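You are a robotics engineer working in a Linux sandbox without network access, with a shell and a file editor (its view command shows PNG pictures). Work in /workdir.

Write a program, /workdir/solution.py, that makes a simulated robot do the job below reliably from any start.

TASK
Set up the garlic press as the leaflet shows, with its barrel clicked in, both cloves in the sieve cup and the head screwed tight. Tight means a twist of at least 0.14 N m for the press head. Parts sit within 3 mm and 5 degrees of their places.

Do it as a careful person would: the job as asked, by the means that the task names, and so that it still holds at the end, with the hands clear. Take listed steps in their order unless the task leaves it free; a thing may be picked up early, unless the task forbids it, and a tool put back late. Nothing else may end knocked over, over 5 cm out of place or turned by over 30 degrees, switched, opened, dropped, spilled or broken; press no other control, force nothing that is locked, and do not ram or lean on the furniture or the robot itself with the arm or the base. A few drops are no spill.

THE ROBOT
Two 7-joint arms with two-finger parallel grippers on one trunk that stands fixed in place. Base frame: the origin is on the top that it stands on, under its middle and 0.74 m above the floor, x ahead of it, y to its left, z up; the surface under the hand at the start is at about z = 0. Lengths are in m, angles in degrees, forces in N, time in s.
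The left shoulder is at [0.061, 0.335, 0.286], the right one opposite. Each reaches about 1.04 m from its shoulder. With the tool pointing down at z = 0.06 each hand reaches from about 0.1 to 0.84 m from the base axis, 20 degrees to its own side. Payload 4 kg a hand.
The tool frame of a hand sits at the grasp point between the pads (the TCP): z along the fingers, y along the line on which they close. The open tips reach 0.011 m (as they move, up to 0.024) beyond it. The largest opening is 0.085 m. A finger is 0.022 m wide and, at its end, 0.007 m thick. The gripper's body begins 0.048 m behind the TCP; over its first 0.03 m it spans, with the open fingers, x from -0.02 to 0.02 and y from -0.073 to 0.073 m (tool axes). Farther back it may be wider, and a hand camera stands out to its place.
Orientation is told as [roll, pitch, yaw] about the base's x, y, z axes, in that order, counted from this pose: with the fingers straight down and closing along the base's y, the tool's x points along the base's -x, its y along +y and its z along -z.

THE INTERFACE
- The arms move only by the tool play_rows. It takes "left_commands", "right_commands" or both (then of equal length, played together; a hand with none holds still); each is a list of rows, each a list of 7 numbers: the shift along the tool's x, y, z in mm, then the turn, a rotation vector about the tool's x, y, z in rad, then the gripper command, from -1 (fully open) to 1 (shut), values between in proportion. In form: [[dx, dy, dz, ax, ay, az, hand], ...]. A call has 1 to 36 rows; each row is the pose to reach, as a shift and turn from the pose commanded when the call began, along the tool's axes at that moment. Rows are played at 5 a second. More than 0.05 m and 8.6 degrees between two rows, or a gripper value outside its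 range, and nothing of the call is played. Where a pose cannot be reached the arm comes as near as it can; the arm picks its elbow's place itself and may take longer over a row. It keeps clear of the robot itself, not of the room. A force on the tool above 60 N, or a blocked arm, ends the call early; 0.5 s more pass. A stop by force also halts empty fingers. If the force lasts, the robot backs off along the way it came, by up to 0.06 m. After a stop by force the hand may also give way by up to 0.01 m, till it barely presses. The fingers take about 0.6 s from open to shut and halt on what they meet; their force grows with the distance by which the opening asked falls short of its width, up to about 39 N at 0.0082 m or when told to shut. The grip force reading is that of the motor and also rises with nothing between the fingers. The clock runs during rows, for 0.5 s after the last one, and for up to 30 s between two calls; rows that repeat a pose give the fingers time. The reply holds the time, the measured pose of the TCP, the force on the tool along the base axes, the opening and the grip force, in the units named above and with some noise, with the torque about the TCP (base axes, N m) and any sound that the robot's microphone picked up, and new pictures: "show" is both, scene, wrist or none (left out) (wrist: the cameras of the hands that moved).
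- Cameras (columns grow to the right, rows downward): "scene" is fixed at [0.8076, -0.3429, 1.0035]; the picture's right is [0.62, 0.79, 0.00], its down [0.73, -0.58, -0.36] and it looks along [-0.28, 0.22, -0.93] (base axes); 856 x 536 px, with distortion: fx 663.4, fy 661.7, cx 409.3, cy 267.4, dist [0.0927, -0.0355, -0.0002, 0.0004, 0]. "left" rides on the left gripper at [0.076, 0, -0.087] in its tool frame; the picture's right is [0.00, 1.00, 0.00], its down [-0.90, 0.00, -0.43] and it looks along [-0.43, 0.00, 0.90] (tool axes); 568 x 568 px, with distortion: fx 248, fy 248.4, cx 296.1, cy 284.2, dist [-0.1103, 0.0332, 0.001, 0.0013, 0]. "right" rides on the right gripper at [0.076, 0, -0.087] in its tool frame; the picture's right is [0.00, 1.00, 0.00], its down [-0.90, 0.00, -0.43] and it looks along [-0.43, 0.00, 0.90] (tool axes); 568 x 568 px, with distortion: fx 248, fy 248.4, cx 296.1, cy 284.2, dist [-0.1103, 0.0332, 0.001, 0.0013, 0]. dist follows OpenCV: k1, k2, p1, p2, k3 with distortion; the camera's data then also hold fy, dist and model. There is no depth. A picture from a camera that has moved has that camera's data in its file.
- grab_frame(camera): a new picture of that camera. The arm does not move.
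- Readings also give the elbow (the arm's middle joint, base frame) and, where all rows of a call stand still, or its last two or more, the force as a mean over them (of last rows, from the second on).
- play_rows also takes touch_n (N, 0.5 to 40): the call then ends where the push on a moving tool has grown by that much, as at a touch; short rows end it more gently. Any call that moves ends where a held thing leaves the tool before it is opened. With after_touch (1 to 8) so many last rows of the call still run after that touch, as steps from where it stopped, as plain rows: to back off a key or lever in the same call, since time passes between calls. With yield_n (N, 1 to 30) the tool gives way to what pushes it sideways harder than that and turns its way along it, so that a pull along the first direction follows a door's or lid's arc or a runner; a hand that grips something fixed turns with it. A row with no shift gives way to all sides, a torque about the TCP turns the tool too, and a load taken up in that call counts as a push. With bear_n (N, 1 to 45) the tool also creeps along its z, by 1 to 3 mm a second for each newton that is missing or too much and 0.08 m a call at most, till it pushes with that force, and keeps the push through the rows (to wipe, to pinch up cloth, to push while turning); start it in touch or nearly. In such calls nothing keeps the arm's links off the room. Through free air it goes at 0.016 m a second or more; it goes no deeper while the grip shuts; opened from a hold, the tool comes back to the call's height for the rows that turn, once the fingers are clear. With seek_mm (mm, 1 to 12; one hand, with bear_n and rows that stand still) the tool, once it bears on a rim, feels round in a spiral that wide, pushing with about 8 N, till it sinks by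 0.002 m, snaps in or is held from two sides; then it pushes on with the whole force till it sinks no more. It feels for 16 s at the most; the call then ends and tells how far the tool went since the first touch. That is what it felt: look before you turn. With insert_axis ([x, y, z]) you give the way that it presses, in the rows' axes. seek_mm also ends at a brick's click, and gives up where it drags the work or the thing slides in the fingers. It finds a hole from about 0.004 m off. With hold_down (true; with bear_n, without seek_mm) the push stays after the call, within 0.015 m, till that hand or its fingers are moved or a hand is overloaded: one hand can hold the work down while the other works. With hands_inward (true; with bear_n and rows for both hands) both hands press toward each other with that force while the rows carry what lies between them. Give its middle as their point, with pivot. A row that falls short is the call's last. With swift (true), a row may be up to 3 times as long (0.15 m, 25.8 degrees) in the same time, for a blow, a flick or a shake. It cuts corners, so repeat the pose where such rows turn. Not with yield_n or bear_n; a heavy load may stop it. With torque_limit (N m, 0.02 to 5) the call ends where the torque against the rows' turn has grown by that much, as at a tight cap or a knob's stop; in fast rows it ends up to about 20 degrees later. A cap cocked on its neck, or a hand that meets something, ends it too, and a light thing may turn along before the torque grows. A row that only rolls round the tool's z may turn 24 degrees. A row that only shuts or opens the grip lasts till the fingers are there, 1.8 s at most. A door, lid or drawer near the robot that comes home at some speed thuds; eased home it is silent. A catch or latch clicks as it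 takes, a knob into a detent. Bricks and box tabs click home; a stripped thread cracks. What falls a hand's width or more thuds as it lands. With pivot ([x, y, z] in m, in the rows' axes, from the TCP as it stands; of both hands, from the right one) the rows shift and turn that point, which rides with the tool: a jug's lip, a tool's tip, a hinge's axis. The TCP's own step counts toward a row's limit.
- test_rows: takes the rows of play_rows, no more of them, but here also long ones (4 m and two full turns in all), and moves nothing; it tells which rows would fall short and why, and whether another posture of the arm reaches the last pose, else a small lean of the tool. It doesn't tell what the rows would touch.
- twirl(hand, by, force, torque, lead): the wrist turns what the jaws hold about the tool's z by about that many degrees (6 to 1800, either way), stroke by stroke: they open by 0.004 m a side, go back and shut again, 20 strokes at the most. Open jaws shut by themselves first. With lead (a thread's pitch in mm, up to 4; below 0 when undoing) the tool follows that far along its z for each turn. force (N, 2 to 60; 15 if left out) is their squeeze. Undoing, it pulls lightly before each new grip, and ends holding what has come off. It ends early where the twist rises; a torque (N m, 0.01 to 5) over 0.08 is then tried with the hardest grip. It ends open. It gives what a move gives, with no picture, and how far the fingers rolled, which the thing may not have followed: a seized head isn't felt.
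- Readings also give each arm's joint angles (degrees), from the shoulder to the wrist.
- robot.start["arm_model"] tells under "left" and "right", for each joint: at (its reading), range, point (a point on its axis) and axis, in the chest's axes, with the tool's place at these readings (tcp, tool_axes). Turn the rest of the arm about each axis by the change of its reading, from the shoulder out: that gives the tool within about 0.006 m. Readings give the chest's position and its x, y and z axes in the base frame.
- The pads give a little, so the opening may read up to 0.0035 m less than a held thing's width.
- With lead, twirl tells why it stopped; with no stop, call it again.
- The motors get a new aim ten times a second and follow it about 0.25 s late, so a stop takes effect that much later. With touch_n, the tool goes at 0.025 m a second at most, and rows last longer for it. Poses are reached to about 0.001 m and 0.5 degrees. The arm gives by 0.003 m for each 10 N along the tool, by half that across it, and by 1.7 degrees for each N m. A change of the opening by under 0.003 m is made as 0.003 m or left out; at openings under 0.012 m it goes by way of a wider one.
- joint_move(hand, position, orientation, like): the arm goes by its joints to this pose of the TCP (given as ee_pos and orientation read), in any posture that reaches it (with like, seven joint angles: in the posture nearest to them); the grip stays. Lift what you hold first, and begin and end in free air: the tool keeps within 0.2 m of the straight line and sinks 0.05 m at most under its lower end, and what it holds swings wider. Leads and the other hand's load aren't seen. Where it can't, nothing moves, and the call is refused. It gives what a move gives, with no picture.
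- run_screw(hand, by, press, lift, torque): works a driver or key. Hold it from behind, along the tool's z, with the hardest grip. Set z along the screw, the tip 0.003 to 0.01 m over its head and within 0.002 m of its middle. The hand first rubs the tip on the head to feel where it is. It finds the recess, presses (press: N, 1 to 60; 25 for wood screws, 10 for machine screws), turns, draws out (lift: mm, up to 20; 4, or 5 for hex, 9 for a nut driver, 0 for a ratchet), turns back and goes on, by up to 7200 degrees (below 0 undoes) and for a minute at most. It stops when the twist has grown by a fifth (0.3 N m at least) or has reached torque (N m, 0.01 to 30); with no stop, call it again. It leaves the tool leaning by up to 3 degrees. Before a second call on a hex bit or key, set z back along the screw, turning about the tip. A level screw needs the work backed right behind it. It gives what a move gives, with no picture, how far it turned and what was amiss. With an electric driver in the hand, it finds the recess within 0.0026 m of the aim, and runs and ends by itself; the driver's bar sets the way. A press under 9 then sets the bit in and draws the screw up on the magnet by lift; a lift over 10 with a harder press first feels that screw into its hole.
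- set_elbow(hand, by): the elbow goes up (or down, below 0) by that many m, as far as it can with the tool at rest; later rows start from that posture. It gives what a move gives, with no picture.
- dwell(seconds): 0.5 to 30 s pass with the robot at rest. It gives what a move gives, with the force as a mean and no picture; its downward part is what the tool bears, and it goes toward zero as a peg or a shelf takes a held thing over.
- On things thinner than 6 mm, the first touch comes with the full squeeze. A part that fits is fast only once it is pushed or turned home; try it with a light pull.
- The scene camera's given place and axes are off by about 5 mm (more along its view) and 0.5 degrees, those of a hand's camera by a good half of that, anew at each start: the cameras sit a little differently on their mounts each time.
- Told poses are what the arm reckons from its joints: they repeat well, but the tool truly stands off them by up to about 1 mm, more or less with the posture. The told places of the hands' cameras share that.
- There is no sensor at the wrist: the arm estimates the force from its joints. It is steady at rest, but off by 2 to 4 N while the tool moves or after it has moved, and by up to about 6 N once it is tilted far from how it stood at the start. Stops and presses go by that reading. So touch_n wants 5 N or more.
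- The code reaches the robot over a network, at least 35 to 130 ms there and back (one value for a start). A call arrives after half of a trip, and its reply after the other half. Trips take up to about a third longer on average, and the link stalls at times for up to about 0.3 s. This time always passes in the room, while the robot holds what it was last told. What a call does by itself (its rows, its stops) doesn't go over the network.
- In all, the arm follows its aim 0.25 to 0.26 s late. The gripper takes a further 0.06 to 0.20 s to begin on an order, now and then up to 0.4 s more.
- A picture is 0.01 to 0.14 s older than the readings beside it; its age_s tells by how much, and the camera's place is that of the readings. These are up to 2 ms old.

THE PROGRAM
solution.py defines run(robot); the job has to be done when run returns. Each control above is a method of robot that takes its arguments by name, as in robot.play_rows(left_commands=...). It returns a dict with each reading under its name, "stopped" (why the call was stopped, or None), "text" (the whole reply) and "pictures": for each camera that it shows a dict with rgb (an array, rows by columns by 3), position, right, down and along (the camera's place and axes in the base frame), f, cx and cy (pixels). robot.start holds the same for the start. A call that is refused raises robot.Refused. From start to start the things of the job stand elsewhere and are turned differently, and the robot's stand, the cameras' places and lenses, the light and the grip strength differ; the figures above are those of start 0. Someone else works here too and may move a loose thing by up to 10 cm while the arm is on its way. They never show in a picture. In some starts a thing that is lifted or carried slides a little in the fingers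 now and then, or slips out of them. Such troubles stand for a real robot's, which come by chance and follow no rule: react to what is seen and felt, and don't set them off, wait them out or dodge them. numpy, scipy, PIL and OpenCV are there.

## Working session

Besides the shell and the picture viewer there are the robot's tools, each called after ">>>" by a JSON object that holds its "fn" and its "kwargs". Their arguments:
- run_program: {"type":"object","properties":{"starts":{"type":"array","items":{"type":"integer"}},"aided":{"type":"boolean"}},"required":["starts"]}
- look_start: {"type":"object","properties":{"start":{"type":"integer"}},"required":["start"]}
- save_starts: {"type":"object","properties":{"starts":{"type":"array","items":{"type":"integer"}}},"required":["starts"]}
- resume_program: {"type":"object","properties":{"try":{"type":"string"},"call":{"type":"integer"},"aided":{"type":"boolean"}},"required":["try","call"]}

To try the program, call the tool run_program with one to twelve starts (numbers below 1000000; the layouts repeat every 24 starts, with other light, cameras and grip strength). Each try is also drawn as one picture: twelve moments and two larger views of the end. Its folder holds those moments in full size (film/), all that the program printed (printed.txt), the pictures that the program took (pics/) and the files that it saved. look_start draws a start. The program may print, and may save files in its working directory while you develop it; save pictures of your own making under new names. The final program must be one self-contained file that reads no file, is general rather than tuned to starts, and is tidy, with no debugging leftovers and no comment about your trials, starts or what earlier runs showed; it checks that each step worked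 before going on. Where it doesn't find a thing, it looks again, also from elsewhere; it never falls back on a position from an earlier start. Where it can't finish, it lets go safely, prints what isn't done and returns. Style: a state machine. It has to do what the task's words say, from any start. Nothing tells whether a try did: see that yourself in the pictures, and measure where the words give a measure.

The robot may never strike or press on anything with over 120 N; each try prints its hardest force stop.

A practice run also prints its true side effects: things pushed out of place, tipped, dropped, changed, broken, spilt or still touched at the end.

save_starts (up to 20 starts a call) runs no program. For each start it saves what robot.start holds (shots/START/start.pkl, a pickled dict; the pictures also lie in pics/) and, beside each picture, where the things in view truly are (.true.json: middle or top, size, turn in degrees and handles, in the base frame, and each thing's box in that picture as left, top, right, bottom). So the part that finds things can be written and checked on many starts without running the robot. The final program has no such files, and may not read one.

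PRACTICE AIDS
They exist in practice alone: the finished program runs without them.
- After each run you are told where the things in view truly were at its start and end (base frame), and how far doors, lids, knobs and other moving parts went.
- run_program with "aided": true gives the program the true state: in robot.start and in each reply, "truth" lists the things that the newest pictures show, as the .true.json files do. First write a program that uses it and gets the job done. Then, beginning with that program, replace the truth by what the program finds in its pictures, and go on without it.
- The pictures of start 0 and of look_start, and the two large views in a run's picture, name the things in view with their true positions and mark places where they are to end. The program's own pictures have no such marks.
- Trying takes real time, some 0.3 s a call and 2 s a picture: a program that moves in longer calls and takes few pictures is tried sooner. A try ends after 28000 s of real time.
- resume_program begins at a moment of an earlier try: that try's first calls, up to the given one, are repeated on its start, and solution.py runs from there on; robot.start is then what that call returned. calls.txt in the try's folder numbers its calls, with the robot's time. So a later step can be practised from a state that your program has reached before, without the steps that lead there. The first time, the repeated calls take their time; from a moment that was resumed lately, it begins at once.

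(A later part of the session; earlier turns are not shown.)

```bash
cd /workdir; mkdir -p tmp; cat > tmp/mont.py <<'E'
import pickle, numpy as np, cv2, sys
for g in range(4):
    ims=[]
    for s in range(g*6,g*6+6):
        d=pickle.load(open(f'shots/{s}/start.pkl','rb'))
        im=np.ascontiguousarray(d['pictures']['scene']['rgb'][:,:,::-1])
        cv2.putText(im,str(s),(10,30),0,1,(0,0,255),2)
        ims.append(im)
    M=np.vstack([np.hstack(ims[i*2:i*2+2]) for i in range(3)])
    cv2.imwrite(f'tmp/m{g}.jpg',M,[1,90])
E
python3 tmp/mont.py
python3 - <<'E'
import json,pickle
for s in range(40):
    d=pickle.load(open(f'/workdir/shots/{s}/start.pkl','rb'))
    T={}
    for c in ['scene','left','right']:
        j=json.load(open(f'/workdir/shots/{s}/pics/000_{c}.true.json'))
        for t in j['things']:
            T[(t['name'],tuple(t['centre']))]=t
    print(s,d['left_ee_pos'],d['right_ee_pos'],d['left_orientation'],d['right_orientation'],d['chest position'],d['pictures']['scene']['position'])
    if s<26:
      for t in T.values(): print('    ',t['name'],t['centre'],t['size'],t['yaw'],t['tilt'])
E
```

```text
0 [0.4497, 0.0957, 0.2453] [0.4801, -0.3586, 0.2643] [0.0, 0.0, 0.0] [0.0, -0.1, 0.0] [-0.0, 0.0, 0.286] [ 0.8076 -0.3429  1.0035]
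     press stand [0.451, -0.071, 0.044] [0.17, 0.11, 0.088] 97.0 0
     steel catch cup [0.504, -0.262, 0.016] [0.054, 0.054, 0.032] 45.0 0
     press yoke [0.651, -0.006, 0.005] [0.148, 0.072, 0.01] -174.0 0
     steel sieve cup [0.756, -0.192, 0.022] [0.04, 0.04, 0.044] -34.0 0
     plump garlic clove [0.254, -0.199, 0.011] [0.015, 0.027, 0.013] -12.0 9
     plump garlic clove [0.291, -0.202, 0.011] [0.015, 0.027, 0.013] 4.0 9
     brass barrel [0.673, -0.189, 0.029] [0.058, 0.057, 0.058] 108.0 0
     press head [0.858, -0.09, 0.027] [0.054, 0.054, 0.07] -58.0 90
     leaflet [0.494, 0.175, 0.133] [0.42, 0.193, 0.265] 0.0 0
     white saucer [0.274, -0.201, 0.008] [0.11, 0.11, 0.015] -5.0 0
1 [0.5432, 0.0108, 0.2893] [0.4428, -0.3164, 0.3041] [0.0, 0.0, 0.0] [-0.1, -0.2, 0.0] [-0.0001, 0.0001, 0.2857] [ 0.7337 -0.4272  0.9644]
     press stand [0.452, -0.216, 0.044] [0.17, 0.11, 0.088] -95.0 0
     steel catch cup [0.501, -0.063, 0.016] [0.054, 0.054, 0.032] 105.0 0
     press yoke [0.706, -0.064, 0.005] [0.148, 0.072, 0.01] 47.0 0
     steel sieve cup [0.85, -0.231, 0.022] [0.04, 0.04, 0.044] -141.0 0
     plump garlic clove [0.252, -0.045, 0.011] [0.015, 0.027, 0.013] 6.0 9
     plump garlic clove [0.289, -0.036, 0.011] [0.015, 0.027, 0.013] 22.0 9
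     brass barrel [0.72, -0.248, 0.029] [0.058, 0.057, 0.058] -80.0 0
     press head [0.598, -0.246, 0.027] [0.054, 0.054, 0.07] 102.0 90
     leaflet [0.571, 0.219, 0.133] [0.42, 0.193, 0.265] 5.0 0
     white saucer [0.272, -0.041, 0.008] [0.11, 0.11, 0.015] 13.0 0
2 [0.4519, 0.0882, 0.283] [0.3701, -0.2734, 0.3414] [0.0, -0.1, 0.0] [0.0, -0.1, -0.1] [0.0, -0.0, 0.2858] [-0.061  -0.0747  1.0421]
     press stand [0.195, -0.042, 0.044] [0.17, 0.11, 0.088] 104.0 0
     steel catch cup [0.265, 0.144, 0.016] [0.054, 0.054, 0.032] -180.0 0
     press yoke [0.33, -0.304, 0.005] [0.148, 0.072, 0.01] -22.0 0
     steel sieve cup [0.104, -0.245, 0.022] [0.04, 0.04, 0.044] -38.0 0
     plump garlic clove [0.184, 0.279, 0.011] [0.015, 0.027, 0.013] -96.0 9
     plump garlic clove [0.184, 0.241, 0.011] [0.015, 0.027, 0.013] -80.0 9
     brass barrel [0.022, -0.16, 0.029] [0.058, 0.057, 0.058] 32.0 0
     press head [0.153, -0.449, 0.027] [0.054, 0.054, 0.07] -164.0 90
     leaflet [0.514, 0.024, 0.133] [0.42, 0.193, 0.265] -77.0 0
     white saucer [0.183, 0.258, 0.008] [0.11, 0.11, 0.015] -89.0 0
3 [0.4553, 0.0649, 0.2615] [0.3432, -0.3061, 0.3534] [0.0, 0.0, 0.0] [0.0, -0.1, 0.0] [-0.0, -0.0002, 0.2859] [ 0.8542 -0.4439  0.9865]
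     press stand [0.561, -0.182, 0.044] [0.17, 0.11, 0.088] 172.0 0
     steel catch cup [0.384, -0.188, 0.016] [0.054, 0.054, 0.032] -116.0 0
     press yoke [0.668, -0.037, 0.005] [0.148, 0.072, 0.01] -21.0 0
     steel sieve cup [0.847, -0.01, 0.022] [0.04, 0.04, 0.044] -66.0 0
     plump garlic clove [0.293, -0.041, 0.011] [0.015, 0.027, 0.013] -12.0 9
     plump garlic clove [0.331, -0.044, 0.011] [0.015, 0.027, 0.013] 4.0 9
     brass barrel [0.731, -0.271, 0.029] [0.058, 0.057, 0.058] -75.0 0
     press head [0.906, -0.284, 0.027] [0.054, 0.054, 0.07] -57.0 90
     leaflet [0.505, 0.168, 0.133] [0.42, 0.193, 0.265] 3.0 0
     white saucer [0.314, -0.043, 0.008] [0.11, 0.11, 0.015] -4.0 0
4 [0.4399, 0.1345, 0.3266] [0.4943, -0.2254, 0.2858] [0.0, 0.0, -0.1] [0.0, 0.0, -0.1] [-0.0, -0.0001, 0.2858] [0.0409 0.103  1.0692]
     press stand [0.228, 0.007, 0.044] [0.17, 0.11, 0.088] -78.0 0
     steel catch cup [0.086, 0.089, 0.016] [0.054, 0.054, 0.032] -58.0 0
     press yoke [0.316, -0.211, 0.005] [0.148, 0.072, 0.01] -95.0 0
     steel sieve cup [0.354, 0.034, 0.022] [0.04, 0.04, 0.044] -128.0 0
     plump garlic clove [0.237, 0.326, 0.011] [0.015, 0.027, 0.013] -110.0 9
     plump garlic clove [0.229, 0.289, 0.011] [0.015, 0.027, 0.013] -94.0 9
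     brass barrel [0.115, -0.216, 0.029] [0.058, 0.057, 0.058] -25.0 0
     press head [0.153, -0.405, 0.027] [0.054, 0.054, 0.07] -14.0 90
     leaflet [0.57, 0.041, 0.133] [0.42, 0.193, 0.265] -102.0 0
     white saucer [0.232, 0.306, 0.008] [0.11, 0.11, 0.015] -102.0 0
5 [0.4646, 0.2815, 0.3397] [0.4446, -0.117, 0.2958] [0.0, 0.0, 0.0] [0.0, 0.0, 0.1] [0.0001, 0.0, 0.2858] [-0.0296  0.1655  1.0602]
     press stand [0.222, 0.026, 0.044] [0.17, 0.11, 0.088] 177.0 0
     steel catch cup [0.152, 0.143, 0.016] [0.054, 0.054, 0.032] 122.0 0
     press yoke [0.249, -0.129, 0.005] [0.148, 0.072, 0.01] -77.0 0
     steel sieve cup [0.292, -0.324, 0.022] [0.04, 0.04, 0.044] 117.0 0
     plump garlic clove [0.191, 0.289, 0.011] [0.015, 0.027, 0.013] -82.0 9
     plump garlic clove [0.201, 0.252, 0.011] [0.015, 0.027, 0.013] -66.0 9
     brass barrel [0.133, -0.093, 0.029] [0.058, 0.057, 0.058] 110.0 0
     press head [0.223, -0.43, 0.027] [0.054, 0.054, 0.07] -99.0 90
     leaflet [0.494, -0.088, 0.133] [0.42, 0.193, 0.265] -98.0 0
     white saucer [0.196, 0.269, 0.008] [0.11, 0.11, 0.015] -75.0 0
6 [0.369, 0.0724, 0.35] [0.3604, -0.2848, 0.3469] [0.0, -0.1, -0.1] [0.1, 0.0, -0.1] [0.0001, 0.0001, 0.2859] [ 0.9448 -0.7164  0.8104]
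     press stand [0.484, -0.093, 0.044] [0.17, 0.11, 0.088] 178.0 0
     steel catch cup [0.258, -0.028, 0.016] [0.054, 0.054, 0.032] 120.0 0
     press yoke [0.884, -0.081, 0.005] [0.148, 0.072, 0.01] 64.0 0
     steel sieve cup [0.673, -0.269, 0.022] [0.04, 0.04, 0.044] -6.0 0
     plump garlic clove [0.227, -0.172, 0.011] [0.015, 0.027, 0.013] 9.0 9
     plump garlic clove [0.263, -0.161, 0.011] [0.015, 0.027, 0.013] 25.0 9
     brass barrel [0.542, -0.298, 0.029] [0.058, 0.057, 0.058] -41.0 0
     press head [0.708, -0.14, 0.027] [0.054, 0.054, 0.07] 123.0 90
     leaflet [0.472, 0.19, 0.133] [0.42, 0.193, 0.265] -12.0 0
     white saucer [0.247, -0.166, 0.008] [0.11, 0.11, 0.015] 17.0 0
7 [0.4319, 0.1573, 0.2648] [0.5093, -0.19, 0.2454] [0.0, 0.0, -0.1] [0.1, 0.0, -0.1] [0.0002, 0.0001, 0.286] [-0.1591  0.3033  1.3293]
     press stand [0.219, 0.022, 0.044] [0.17, 0.11, 0.088] 13.0 0
     steel catch cup [0.364, 0.113, 0.016] [0.054, 0.054, 0.032] -87.0 0
     press yoke [0.472, -0.241, 0.005] [0.148, 0.072, 0.01] -80.0 0
     steel sieve cup [0.143, -0.265, 0.022] [0.04, 0.04, 0.044] -84.0 0
     plump garlic clove [0.217, 0.242, 0.011] [0.015, 0.027, 0.013] -113.0 9
     plump garlic clove [0.206, 0.206, 0.011] [0.015, 0.027, 0.013] -97.0 9
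     brass barrel [0.088, -0.108, 0.029] [0.058, 0.057, 0.058] 113.0 0
     press head [0.234, -0.136, 0.027] [0.054, 0.054, 0.07] 107.0 90
     leaflet [0.553, 0.112, 0.133] [0.42, 0.193, 0.265] -99.0 0
     white saucer [0.211, 0.222, 0.008] [0.11, 0.11, 0.015] -106.0 0
8 [0.4459, 0.1124, 0.3171] [0.4745, -0.379, 0.2488] [0.0, 0.0, 0.0] [0.0, 0.0, -0.1] [0.0, 0.0001, 0.2859] [ 0.7052 -0.5447  1.3483]
     press stand [0.508, -0.172, 0.044] [0.17, 0.11, 0.088] 104.0 0
     steel catch cup [0.672, -0.221, 0.016] [0.054, 0.054, 0.032] 162.0 0
     press yoke [0.705, -0.061, 0.005] [0.148, 0.072, 0.01] 124.0 0
     steel sieve cup [0.915, -0.207, 0.022] [0.04, 0.04, 0.044] 34.0 0
     plump garlic clove [0.297, -0.164, 0.011] [0.015, 0.027, 0.013] 15.0 9
     plump garlic clove [0.332, -0.15, 0.011] [0.015, 0.027, 0.013] 31.0 9
     brass barrel [0.541, -0.024, 0.029] [0.058, 0.057, 0.058] 166.0 0
     press head [0.704, -0.319, 0.027] [0.054, 0.054, 0.07] -81.0 90
     leaflet [0.45, 0.197, 0.133] [0.42, 0.193, 0.265] -8.0 0
     white saucer [0.316, -0.157, 0.008] [0.11, 0.11, 0.015] 22.0 0
9 [0.4507, 0.3043, 0.2826] [0.449, -0.0972, 0.248] [-0.1, -0.2, 0.0] [0.0, -0.1, 0.0] [-0.0, -0.0001, 0.2859] [-0.0907 -0.0816  1.0016]
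     press stand [0.226, 0.09, 0.044] [0.17, 0.11, 0.088] -93.0 0
     steel catch cup [0.103, 0.041, 0.016] [0.054, 0.054, 0.032] 174.0 0
     press yoke [0.364, -0.171, 0.005] [0.148, 0.072, 0.01] -98.0 0
     steel sieve cup [0.362, 0.17, 0.022] [0.04, 0.04, 0.044] 178.0 0
     plump garlic clove [0.196, 0.291, 0.011] [0.015, 0.027, 0.013] -97.0 9
     plump garlic clove [0.196, 0.253, 0.011] [0.015, 0.027, 0.013] -81.0 9
     brass barrel [0.142, -0.075, 0.029] [0.058, 0.057, 0.058] 176.0 0
     press head [0.245, -0.279, 0.027] [0.054, 0.054, 0.07] 42.0 90
     leaflet [0.556, 0.125, 0.133] [0.42, 0.193, 0.265] -81.0 0
     white saucer [0.196, 0.271, 0.008] [0.11, 0.11, 0.015] -89.0 0
10 [0.4116, 0.2047, 0.3512] [0.4337, -0.1527, 0.2486] [0.0, 0.0, 0.0] [0.0, 0.0, 0.0] [-0.0, 0.0001, 0.2858] [-0.0319  0.1142  0.9808]
     press stand [0.135, 0.008, 0.044] [0.17, 0.11, 0.088] -82.0 0
     steel catch cup [0.283, 0.081, 0.016] [0.054, 0.054, 0.032] -130.0 0
     press yoke [0.36, -0.102, 0.005] [0.148, 0.072, 0.01] 86.0 0
     steel sieve cup [0.362, -0.329, 0.022] [0.04, 0.04, 0.044] 155.0 0
     plump garlic clove [0.216, 0.28, 0.011] [0.015, 0.027, 0.013] -65.0 9
     plump garlic clove [0.236, 0.248, 0.011] [0.015, 0.027, 0.013] -49.0 9
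     brass barrel [0.286, -0.239, 0.029] [0.058, 0.057, 0.058] -99.0 0
     press head [0.075, -0.149, 0.027] [0.054, 0.054, 0.07] 66.0 90
     leaflet [0.548, 0.005, 0.133] [0.42, 0.193, 0.265] -85.0 0
     white saucer [0.226, 0.262, 0.008] [0.11, 0.11, 0.015] -58.0 0
11 [0.4517, 0.0877, 0.2759] [0.4274, -0.3366, 0.2775] [0.1, 0.0, 0.1] [0.0, 0.0, -0.1] [-0.0, 0.0001, 0.2859] [ 0.9525 -0.2359  0.9708]
     press stand [0.55, -0.236, 0.044] [0.17, 0.11, 0.088] -81.0 0
     steel catch cup [0.342, -0.003, 0.016] [0.054, 0.054, 0.032] 19.0 0
     press yoke [0.898, -0.05, 0.005] [0.148, 0.072, 0.01] 75.0 0
     steel sieve cup [0.784, -0.253, 0.022] [0.04, 0.04, 0.044] -116.0 0
     plump garlic clove [0.307, -0.18, 0.011] [0.015, 0.027, 0.013] 21.0 9
     plump garlic clove [0.34, -0.163, 0.011] [0.015, 0.027, 0.013] 36.0 9
     brass barrel [0.602, -0.005, 0.029] [0.058, 0.057, 0.058] -89.0 0
     press head [0.706, -0.105, 0.027] [0.054, 0.054, 0.07] 168.0 90
     leaflet [0.537, 0.209, 0.133] [0.42, 0.193, 0.265] 16.0 0
     white saucer [0.325, -0.171, 0.008] [0.11, 0.11, 0.015] 28.0 0
12 [0.4782, 0.2584, 0.258] [0.4331, -0.154, 0.3248] [0.1, 0.0, 0.0] [0.0, 0.0, 0.0] [0.0001, 0.0, 0.2858] [0.0166 0.0523 1.0286]
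     press stand [0.295, 0.1, 0.044] [0.17, 0.11, 0.088] 94.0 0
     steel catch cup [0.235, -0.056, 0.016] [0.054, 0.054, 0.032] -139.0 0
     press yoke [0.363, -0.116, 0.005] [0.148, 0.072, 0.01] -73.0 0
     steel sieve cup [0.062, -0.091, 0.022] [0.04, 0.04, 0.044] -148.0 0
     plump garlic clove [0.273, 0.304, 0.011] [0.015, 0.027, 0.013] -72.0 9
     plump garlic clove [0.289, 0.269, 0.011] [0.015, 0.027, 0.013] -56.0 9
     brass barrel [0.228, -0.309, 0.029] [0.058, 0.057, 0.058] -50.0 0
     press head [0.012, -0.199, 0.027] [0.054, 0.054, 0.07] -173.0 90
     leaflet [0.573, 0.028, 0.133] [0.42, 0.193, 0.265] -78.0 0
     white saucer [0.281, 0.285, 0.008] [0.11, 0.11, 0.015] -64.0 0
13 [0.5379, 0.0761, 0.3311] [0.4637, -0.4371, 0.2952] [0.3, 0.0, -0.1] [0.0, -0.2, 0.0] [-0.0, 0.0001, 0.2858] [ 0.4878 -0.3544  1.0301]
     press stand [0.531, -0.232, 0.044] [0.17, 0.11, 0.088] 9.0 0
     steel catch cup [0.473, -0.106, 0.016] [0.054, 0.054, 0.032] -79.0 0
     press yoke [0.749, -0.098, 0.005] [0.148, 0.072, 0.01] 33.0 0
     steel sieve cup [0.705, -0.233, 0.022] [0.04, 0.04, 0.044] 144.0 0
     plump garlic clove [0.258, -0.142, 0.011] [0.015, 0.027, 0.013] 27.0 9
     plump garlic clove [0.289, -0.121, 0.011] [0.015, 0.027, 0.013] 43.0 9
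     brass barrel [0.731, -0.318, 0.029] [0.058, 0.057, 0.058] 161.0 0
     press head [0.915, -0.098, 0.027] [0.054, 0.054, 0.07] 65.0 90
     leaflet [0.6, 0.194, 0.133] [0.42, 0.193, 0.265] -10.0 0
14 [0.4527, 0.0814, 0.3193] [0.4376, -0.3223, 0.266] [0.0, 0.0, 0.0] [0.0, 0.0, -0.1] [0.0002, -0.0, 0.2856] [ 0.6827 -0.389   1.0456]
     press stand [0.7, -0.09, 0.044] [0.17, 0.11, 0.088] -76.0 0
     steel catch cup [0.411, -0.194, 0.016] [0.054, 0.054, 0.032] 95.0 0
     press yoke [0.456, -0.083, 0.005] [0.148, 0.072, 0.01] 167.0 0
     steel sieve cup [0.825, -0.195, 0.022] [0.04, 0.04, 0.044] 35.0 0
     plump garlic clove [0.251, -0.101, 0.011] [0.015, 0.027, 0.013] -6.0 9
     plump garlic clove [0.289, -0.1, 0.011] [0.015, 0.027, 0.013] 10.0 9
     brass barrel [0.496, -0.257, 0.029] [0.058, 0.057, 0.058] -1.0 0
     press head [0.784, -0.278, 0.027] [0.054, 0.054, 0.07] -145.0 90
     leaflet [0.663, 0.204, 0.133] [0.42, 0.193, 0.265] 12.0 0
     white saucer [0.272, -0.101, 0.008] [0.11, 0.11, 0.015] 2.0 0
15 [0.3755, 0.0006, 0.252] [0.4424, -0.3165, 0.2781] [-0.1, 0.1, 0.0] [0.1, 0.0, -0.1] [-0.0001, 0.0001, 0.2859] [ 0.4606 -0.3316  1.0395]
     press stand [0.431, -0.162, 0.044] [0.17, 0.11, 0.088] -96.0 0
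     steel catch cup [0.557, -0.065, 0.016] [0.054, 0.054, 0.032] -16.0 0
     press yoke [0.696, -0.074, 0.005] [0.148, 0.072, 0.01] -162.0 0
     steel sieve cup [0.633, -0.18, 0.022] [0.04, 0.04, 0.044] -102.0 0
     plump garlic clove [0.262, -0.108, 0.011] [0.015, 0.027, 0.013] -1.0 9
     plump garlic clove [0.3, -0.104, 0.011] [0.015, 0.027, 0.013] 15.0 9
     brass barrel [0.77, -0.311, 0.029] [0.058, 0.057, 0.058] 179.0 0
     press head [0.719, -0.214, 0.027] [0.054, 0.054, 0.07] 65.0 90
     white saucer [0.282, -0.106, 0.008] [0.11, 0.11, 0.015] 6.0 0
     leaflet [0.588, 0.213, 0.133] [0.42, 0.193, 0.265] -5.0 0
16 [0.4576, 0.0464, 0.2599] [0.4042, -0.3632, 0.293] [0.0, 0.0, 0.0] [0.0, -0.1, 0.0] [0.0, -0.0, 0.2859] [ 0.7557 -0.4114  1.0276]
     press stand [0.509, -0.082, 0.044] [0.17, 0.11, 0.088] 166.0 0
     steel catch cup [0.374, 0.109, 0.016] [0.054, 0.054, 0.032] -28.0 0
     press yoke [0.718, -0.179, 0.005] [0.148, 0.072, 0.01] -59.0 0
     steel sieve cup [0.903, -0.106, 0.022] [0.04, 0.04, 0.044] 81.0 0
     plump garlic clove [0.244, -0.172, 0.011] [0.015, 0.027, 0.013] 27.0 9
     plump garlic clove [0.276, -0.15, 0.011] [0.015, 0.027, 0.013] 43.0 9
     brass barrel [0.584, -0.228, 0.029] [0.058, 0.057, 0.058] 6.0 0
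     press head [0.87, -0.245, 0.027] [0.054, 0.054, 0.07] 142.0 90
     leaflet [0.668, 0.187, 0.133] [0.42, 0.193, 0.265] -15.0 0
     white saucer [0.262, -0.16, 0.008] [0.11, 0.11, 0.015] 35.0 0
17 [0.447, 0.1098, 0.277] [0.4478, -0.3081, 0.3007] [0.0, -0.1, 0.0] [0.0, 0.0, 0.0] [-0.0, -0.0, 0.2858] [ 0.5884 -0.4189  1.0556]
     press stand [0.521, -0.037, 0.044] [0.17, 0.11, 0.088] 6.0 0
     steel catch cup [0.394, -0.17, 0.016] [0.054, 0.054, 0.032] 122.0 0
     press yoke [0.76, -0.328, 0.005] [0.148, 0.072, 0.01] 179.0 0
     steel sieve cup [0.833, -0.014, 0.022] [0.04, 0.04, 0.044] 94.0 0
     plump garlic clove [0.322, -0.057, 0.011] [0.015, 0.027, 0.013] -4.0 9
     plump garlic clove [0.36, -0.055, 0.011] [0.015, 0.027, 0.013] 12.0 9
     brass barrel [0.568, -0.231, 0.029] [0.058, 0.057, 0.058] 123.0 0
     press head [0.697, -0.13, 0.027] [0.054, 0.054, 0.07] 70.0 90
     leaflet [0.442, 0.173, 0.133] [0.42, 0.193, 0.265] -2.0 0
     white saucer [0.343, -0.057, 0.008] [0.11, 0.11, 0.015] 3.0 0
18 [0.4479, 0.1028, 0.2744] [0.3674, -0.2765, 0.3489] [-0.1, 0.0, 0.0] [0.0, 0.0, 0.0] [0.0, 0.0, 0.2856] [ 0.6866 -0.3445  1.0437]
     press stand [0.599, -0.177, 0.044] [0.17, 0.11, 0.088] 6.0 0
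     steel catch cup [0.492, -0.058, 0.016] [0.054, 0.054, 0.032] -139.0 0
     press yoke [0.662, 0.01, 0.005] [0.148, 0.072, 0.01] 168.0 0
     steel sieve cup [0.873, -0.221, 0.022] [0.04, 0.04, 0.044] 61.0 0
     plump garlic clove [0.305, -0.218, 0.011] [0.015, 0.027, 0.013] -46.0 9
     plump garlic clove [0.335, -0.241, 0.011] [0.015, 0.027, 0.013] -30.0 9
     brass barrel [0.496, 0.032, 0.029] [0.058, 0.057, 0.058] -19.0 0
     press head [0.781, -0.315, 0.027] [0.054, 0.054, 0.07] 75.0 90
     leaflet [0.569, 0.215, 0.133] [0.42, 0.193, 0.265] -5.0 0
     white saucer [0.321, -0.231, 0.008] [0.11, 0.11, 0.015] -38.0 0
19 [0.3687, 0.0713, 0.3516] [0.363, -0.2825, 0.3293] [0.0, 0.0, -0.1] [0.0, 0.0, -0.1] [-0.0, 0.0001, 0.2859] [ 0.7134 -0.5603  1.3981]
     press stand [0.621, -0.218, 0.044] [0.17, 0.11, 0.088] -165.0 0
     steel catch cup [0.228, 0.011, 0.016] [0.054, 0.054, 0.032] -71.0 0
     press yoke [0.929, -0.102, 0.005] [0.148, 0.072, 0.01] 162.0 0
     steel sieve cup [0.683, -0.031, 0.022] [0.04, 0.04, 0.044] 35.0 0
     plump garlic clove [0.363, -0.203, 0.011] [0.015, 0.027, 0.013] -22.0 9
     plump garlic clove [0.399, -0.214, 0.011] [0.015, 0.027, 0.013] -6.0 9
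     brass barrel [0.401, -0.079, 0.029] [0.058, 0.057, 0.058] -131.0 0
     press head [0.777, -0.128, 0.027] [0.054, 0.054, 0.07] -30.0 90
     white saucer [0.382, -0.209, 0.008] [0.11, 0.11, 0.015] -15.0 0
     leaflet [0.625, 0.206, 0.133] [0.42, 0.193, 0.265] -10.0 0
20 [0.5426, 0.0349, 0.2824] [0.461, -0.2876, 0.3272] [-0.1, -0.1, -0.1] [0.0, 0.0, 0.0] [-0.0001, 0.0, 0.2858] [ 0.6697 -0.3084  1.0166]
     press stand [0.581, -0.199, 0.044] [0.17, 0.11, 0.088] -85.0 0
     steel catch cup [0.259, -0.044, 0.016] [0.054, 0.054, 0.032] 0.0 0
     press yoke [0.768, -0.155, 0.005] [0.148, 0.072, 0.01] 98.0 0
     steel sieve cup [0.808, -0.302, 0.022] [0.04, 0.04, 0.044] 9.0 0
     plump garlic clove [0.345, -0.21, 0.011] [0.015, 0.027, 0.013] -38.0 9
     plump garlic clove [0.377, -0.23, 0.011] [0.015, 0.027, 0.013] -22.0 9
     brass barrel [0.532, 0.039, 0.029] [0.058, 0.057, 0.058] 72.0 0
     press head [0.858, -0.012, 0.027] [0.054, 0.054, 0.07] 161.0 90
     leaflet [0.58, 0.198, 0.133] [0.42, 0.193, 0.265] -1.0 0
     white saucer [0.362, -0.221, 0.008] [0.11, 0.11, 0.015] -31.0 0
21 [0.4528, 0.0808, 0.3415] [0.4534, -0.388, 0.3059] [0.0, 0.0, 0.0] [0.0, -0.1, 0.0] [-0.0001, 0.0, 0.2857] [ 0.7968 -0.4637  0.9767]
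     press stand [0.528, -0.009, 0.044] [0.17, 0.11, 0.088] -166.0 0
     steel catch cup [0.472, -0.313, 0.016] [0.054, 0.054, 0.032] -166.0 0
     press yoke [0.549, -0.159, 0.005] [0.148, 0.072, 0.01] -172.0 0
     steel sieve cup [0.768, -0.116, 0.022] [0.04, 0.04, 0.044] -177.0 0
     plump garlic clove [0.25, -0.144, 0.011] [0.015, 0.027, 0.013] -5.0 9
     plump garlic clove [0.287, -0.143, 0.011] [0.015, 0.027, 0.013] 11.0 9
     brass barrel [0.759, -0.244, 0.029] [0.058, 0.057, 0.058] -30.0 0
     press head [0.922, 0.004, 0.027] [0.054, 0.054, 0.07] 103.0 90
     leaflet [0.629, 0.202, 0.133] [0.42, 0.193, 0.265] 6.0 0
     white saucer [0.27, -0.144, 0.008] [0.11, 0.11, 0.015] 2.0 0
22 [0.4749, 0.2645, 0.2788] [0.4515, -0.0883, 0.297] [0.0, 0.0, -0.1] [0.0, 0.0, -0.1] [-0.0003, 0.0, 0.2859] [-0.0441  0.0057  1.0529]
     press stand [0.259, 0.055, 0.044] [0.17, 0.11, 0.088] 81.0 0
     steel catch cup [0.198, 0.24, 0.016] [0.054, 0.054, 0.032] 87.0 0
     press yoke [0.344, -0.212, 0.005] [0.148, 0.072, 0.01] -73.0 0
     steel sieve cup [0.232, -0.096, 0.022] [0.04, 0.04, 0.044] 54.0 0
     plump garlic clove [0.257, 0.422, 0.011] [0.015, 0.027, 0.013] -70.0 9
     plump garlic clove [0.274, 0.388, 0.011] [0.015, 0.027, 0.013] -54.0 9
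     brass barrel [0.085, -0.149, 0.029] [0.058, 0.057, 0.058] 159.0 0
     press head [0.126, -0.006, 0.027] [0.054, 0.054, 0.07] -40.0 90
     leaflet [0.567, 0.181, 0.133] [0.42, 0.193, 0.265] -72.0 0
     white saucer [0.266, 0.404, 0.008] [0.11, 0.11, 0.015] -63.0 0
23 [0.4357, 0.1457, 0.272] [0.4663, -0.2794, 0.2571] [0.0, 0.0, -0.1] [-0.1, -0.1, 0.2] [-0.0002, -0.0002, 0.286] [ 0.8436 -0.3096  0.9663]
     press stand [0.457, -0.178, 0.044] [0.17, 0.11, 0.088] -123.0 0
     steel catch cup [0.649, -0.107, 0.016] [0.054, 0.054, 0.032] -137.0 0
     press yoke [0.679, 0.012, 0.005] [0.148, 0.072, 0.01] -4.0 0
     steel sieve cup [0.591, -0.265, 0.022] [0.04, 0.04, 0.044] -100.0 0
     plump garlic clove [0.233, -0.071, 0.011] [0.015, 0.027, 0.013] 29.0 9
     plump garlic clove [0.264, -0.049, 0.011] [0.015, 0.027, 0.013] 45.0 9
     brass barrel [0.442, 0.01, 0.029] [0.058, 0.057, 0.058] -71.0 0
     press head [0.894, -0.242, 0.027] [0.054, 0.054, 0.07] -159.0 90
     leaflet [0.606, 0.21, 0.133] [0.42, 0.193, 0.265] 2.0 0
     white saucer [0.25, -0.06, 0.008] [0.11, 0.11, 0.015] 36.0 0
24 [0.3667, 0.0828, 0.346] [0.4677, -0.277, 0.3498] [0.0, 0.0, -0.1] [0.0, 0.0, -0.1] [0.0, -0.0001, 0.2859] [ 0.5998 -0.5721  1.3347]
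     press stand [0.451, -0.071, 0.044] [0.17, 0.11, 0.088] 97.0 0
     steel catch cup [0.504, -0.262, 0.016] [0.054, 0.054, 0.032] 45.0 0
     press yoke [0.651, -0.006, 0.005] [0.148, 0.072, 0.01] -174.0 0
     steel sieve cup [0.756, -0.192, 0.022] [0.04, 0.04, 0.044] -34.0 0
     plump garlic clove [0.254, -0.199, 0.011] [0.015, 0.027, 0.013] -12.0 9
     plump garlic clove [0.291, -0.202, 0.011] [0.015, 0.027, 0.013] 4.0 9
     brass barrel [0.673, -0.189, 0.029] [0.058, 0.057, 0.058] 108.0 0
     press head [0.858, -0.09, 0.027] [0.054, 0.054, 0.07] -58.0 90
     leaflet [0.494, 0.175, 0.133] [0.42, 0.193, 0.265] 0.0 0
     white saucer [0.274, -0.201, 0.008] [0.11, 0.11, 0.015] -5.0 0
25 [0.5401, 0.0599, 0.2923] [0.54, -0.4151, 0.2616] [0.0, 0.0, 0.0] [0.0, -0.2, -0.1] [-0.0001, -0.0001, 0.2859] [ 0.5918 -0.3443  1.0038]
     press stand [0.452, -0.216, 0.044] [0.17, 0.11, 0.088] -95.0 0
     steel catch cup [0.501, -0.063, 0.016] [0.054, 0.054, 0.032] 105.0 0
     press yoke [0.706, -0.064, 0.005] [0.148, 0.072, 0.01] 47.0 0
     steel sieve cup [0.85, -0.231, 0.022] [0.04, 0.04, 0.044] -141.0 0
     plump garlic clove [0.252, -0.045, 0.011] [0.015, 0.027, 0.013] 6.0 9
     plump garlic clove [0.289, -0.036, 0.011] [0.015, 0.027, 0.013] 22.0 9
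     brass barrel [0.72, -0.248, 0.029] [0.058, 0.057, 0.058] -80.0 0
     press head [0.598, -0.246, 0.027] [0.054, 0.054, 0.07] 102.0 90
     leaflet [0.571, 0.219, 0.133] [0.42, 0.193, 0.265] 5.0 0
     white saucer [0.272, -0.041, 0.008] [0.11, 0.11, 0.015] 13.0 0
26 [0.4522, 0.0814, 0.2751] [0.4898, -0.3938, 0.2783] [0.0, 0.0, 0.0] [0.0, -0.1, 0.0] [-0.0, 0.0, 0.2859] [-0.0353  0.0723  1.0704]
27 [0.4545, 0.0692, 0.2745] [0.5473, -0.4536, 0.2724] [0.0, 0.0, 0.0] [0.0, -0.1, 0.0] [0.0, -0.0, 0.2858] [ 0.7782 -0.3334  1.0275]
28 [0.4259, 0.1741, 0.2533] [0.501, -0.2118, 0.2458] [-0.2, -0.2, 0.1] [0.1, -0.1, -0.2] [-0.0001, -0.0001, 0.2857] [-0.3584  0.7894  0.9607]
29 [0.4847, 0.2459, 0.2533] [0.4352, -0.1477, 0.2648] [0.0, 0.0, 0.0] [0.0, 0.0, 0.0] [0.0, 0.0, 0.2858] [0.1233 0.8082 0.4283]
30 [0.3759, 0.0132, 0.2584] [0.5337, -0.3952, 0.2802] [0.1, 0.1, 0.1] [0.0, -0.1, 0.0] [0.0001, -0.0001, 0.2859] [ 0.7275 -0.4413  1.0297]
31 [0.3643, 0.0954, 0.3393] [0.4922, -0.229, 0.27] [0.0, 0.0, 0.0] [0.1, 0.1, -0.1] [0.0001, -0.0001, 0.286] [-0.0686  0.0615  1.0322]
32 [0.4515, 0.0858, 0.2451] [0.3605, -0.286, 0.3412] [0.0, 0.0, 0.0] [0.1, -0.1, 0.0] [0.0001, -0.0, 0.2858] [ 0.6982 -0.4233  1.0188]
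33 [0.4963, 0.3529, 0.2748] [0.4516, -0.0897, 0.2452] [0.0, 0.0, -0.1] [0.0, -0.1, -0.2] [-0.0001, -0.0001, 0.2858] [-0.0383 -0.0725  1.0559]
34 [0.4386, 0.1381, 0.3289] [0.4184, -0.1915, 0.3455] [0.0, 0.0, 0.0] [0.1, -0.1, -0.2] [-0.0, 0.0001, 0.2858] [-0.088  -0.1802  0.9634]
35 [0.5392, 0.0648, 0.3027] [0.4253, -0.3388, 0.3279] [0.1, 0.1, 0.0] [0.1, -0.1, -0.1] [0.0001, 0.0, 0.2857] [ 0.6328 -0.288   1.0279]
36 [0.4655, 0.2812, 0.2623] [0.5038, -0.2033, 0.2836] [-0.1, -0.1, 0.0] [0.0, 0.0, 0.0] [-0.0, 0.0001, 0.2858] [-0.4081  0.723   0.9125]
37 [0.3766, 0.0044, 0.2626] [0.423, -0.478, 0.2736] [0.0, 0.0, 0.0] [0.0, 0.0, 0.0] [-0.0, -0.0001, 0.2859] [ 0.6173 -0.3477  1.0363]
38 [0.5392, 0.0648, 0.3367] [0.4587, -0.292, 0.2946] [0.0, 0.0, 0.0] [0.0, 0.0, -0.1] [0.0001, -0.0, 0.2858] [ 0.8237 -0.4346  1.3728]
39 [0.5384, 0.0724, 0.2964] [0.4486, -0.3798, 0.3291] [0.0, 0.0, 0.0] [0.0, -0.1, 0.0] [0.0, -0.0, 0.2859] [ 0.6085 -0.4511  1.012 ]
```

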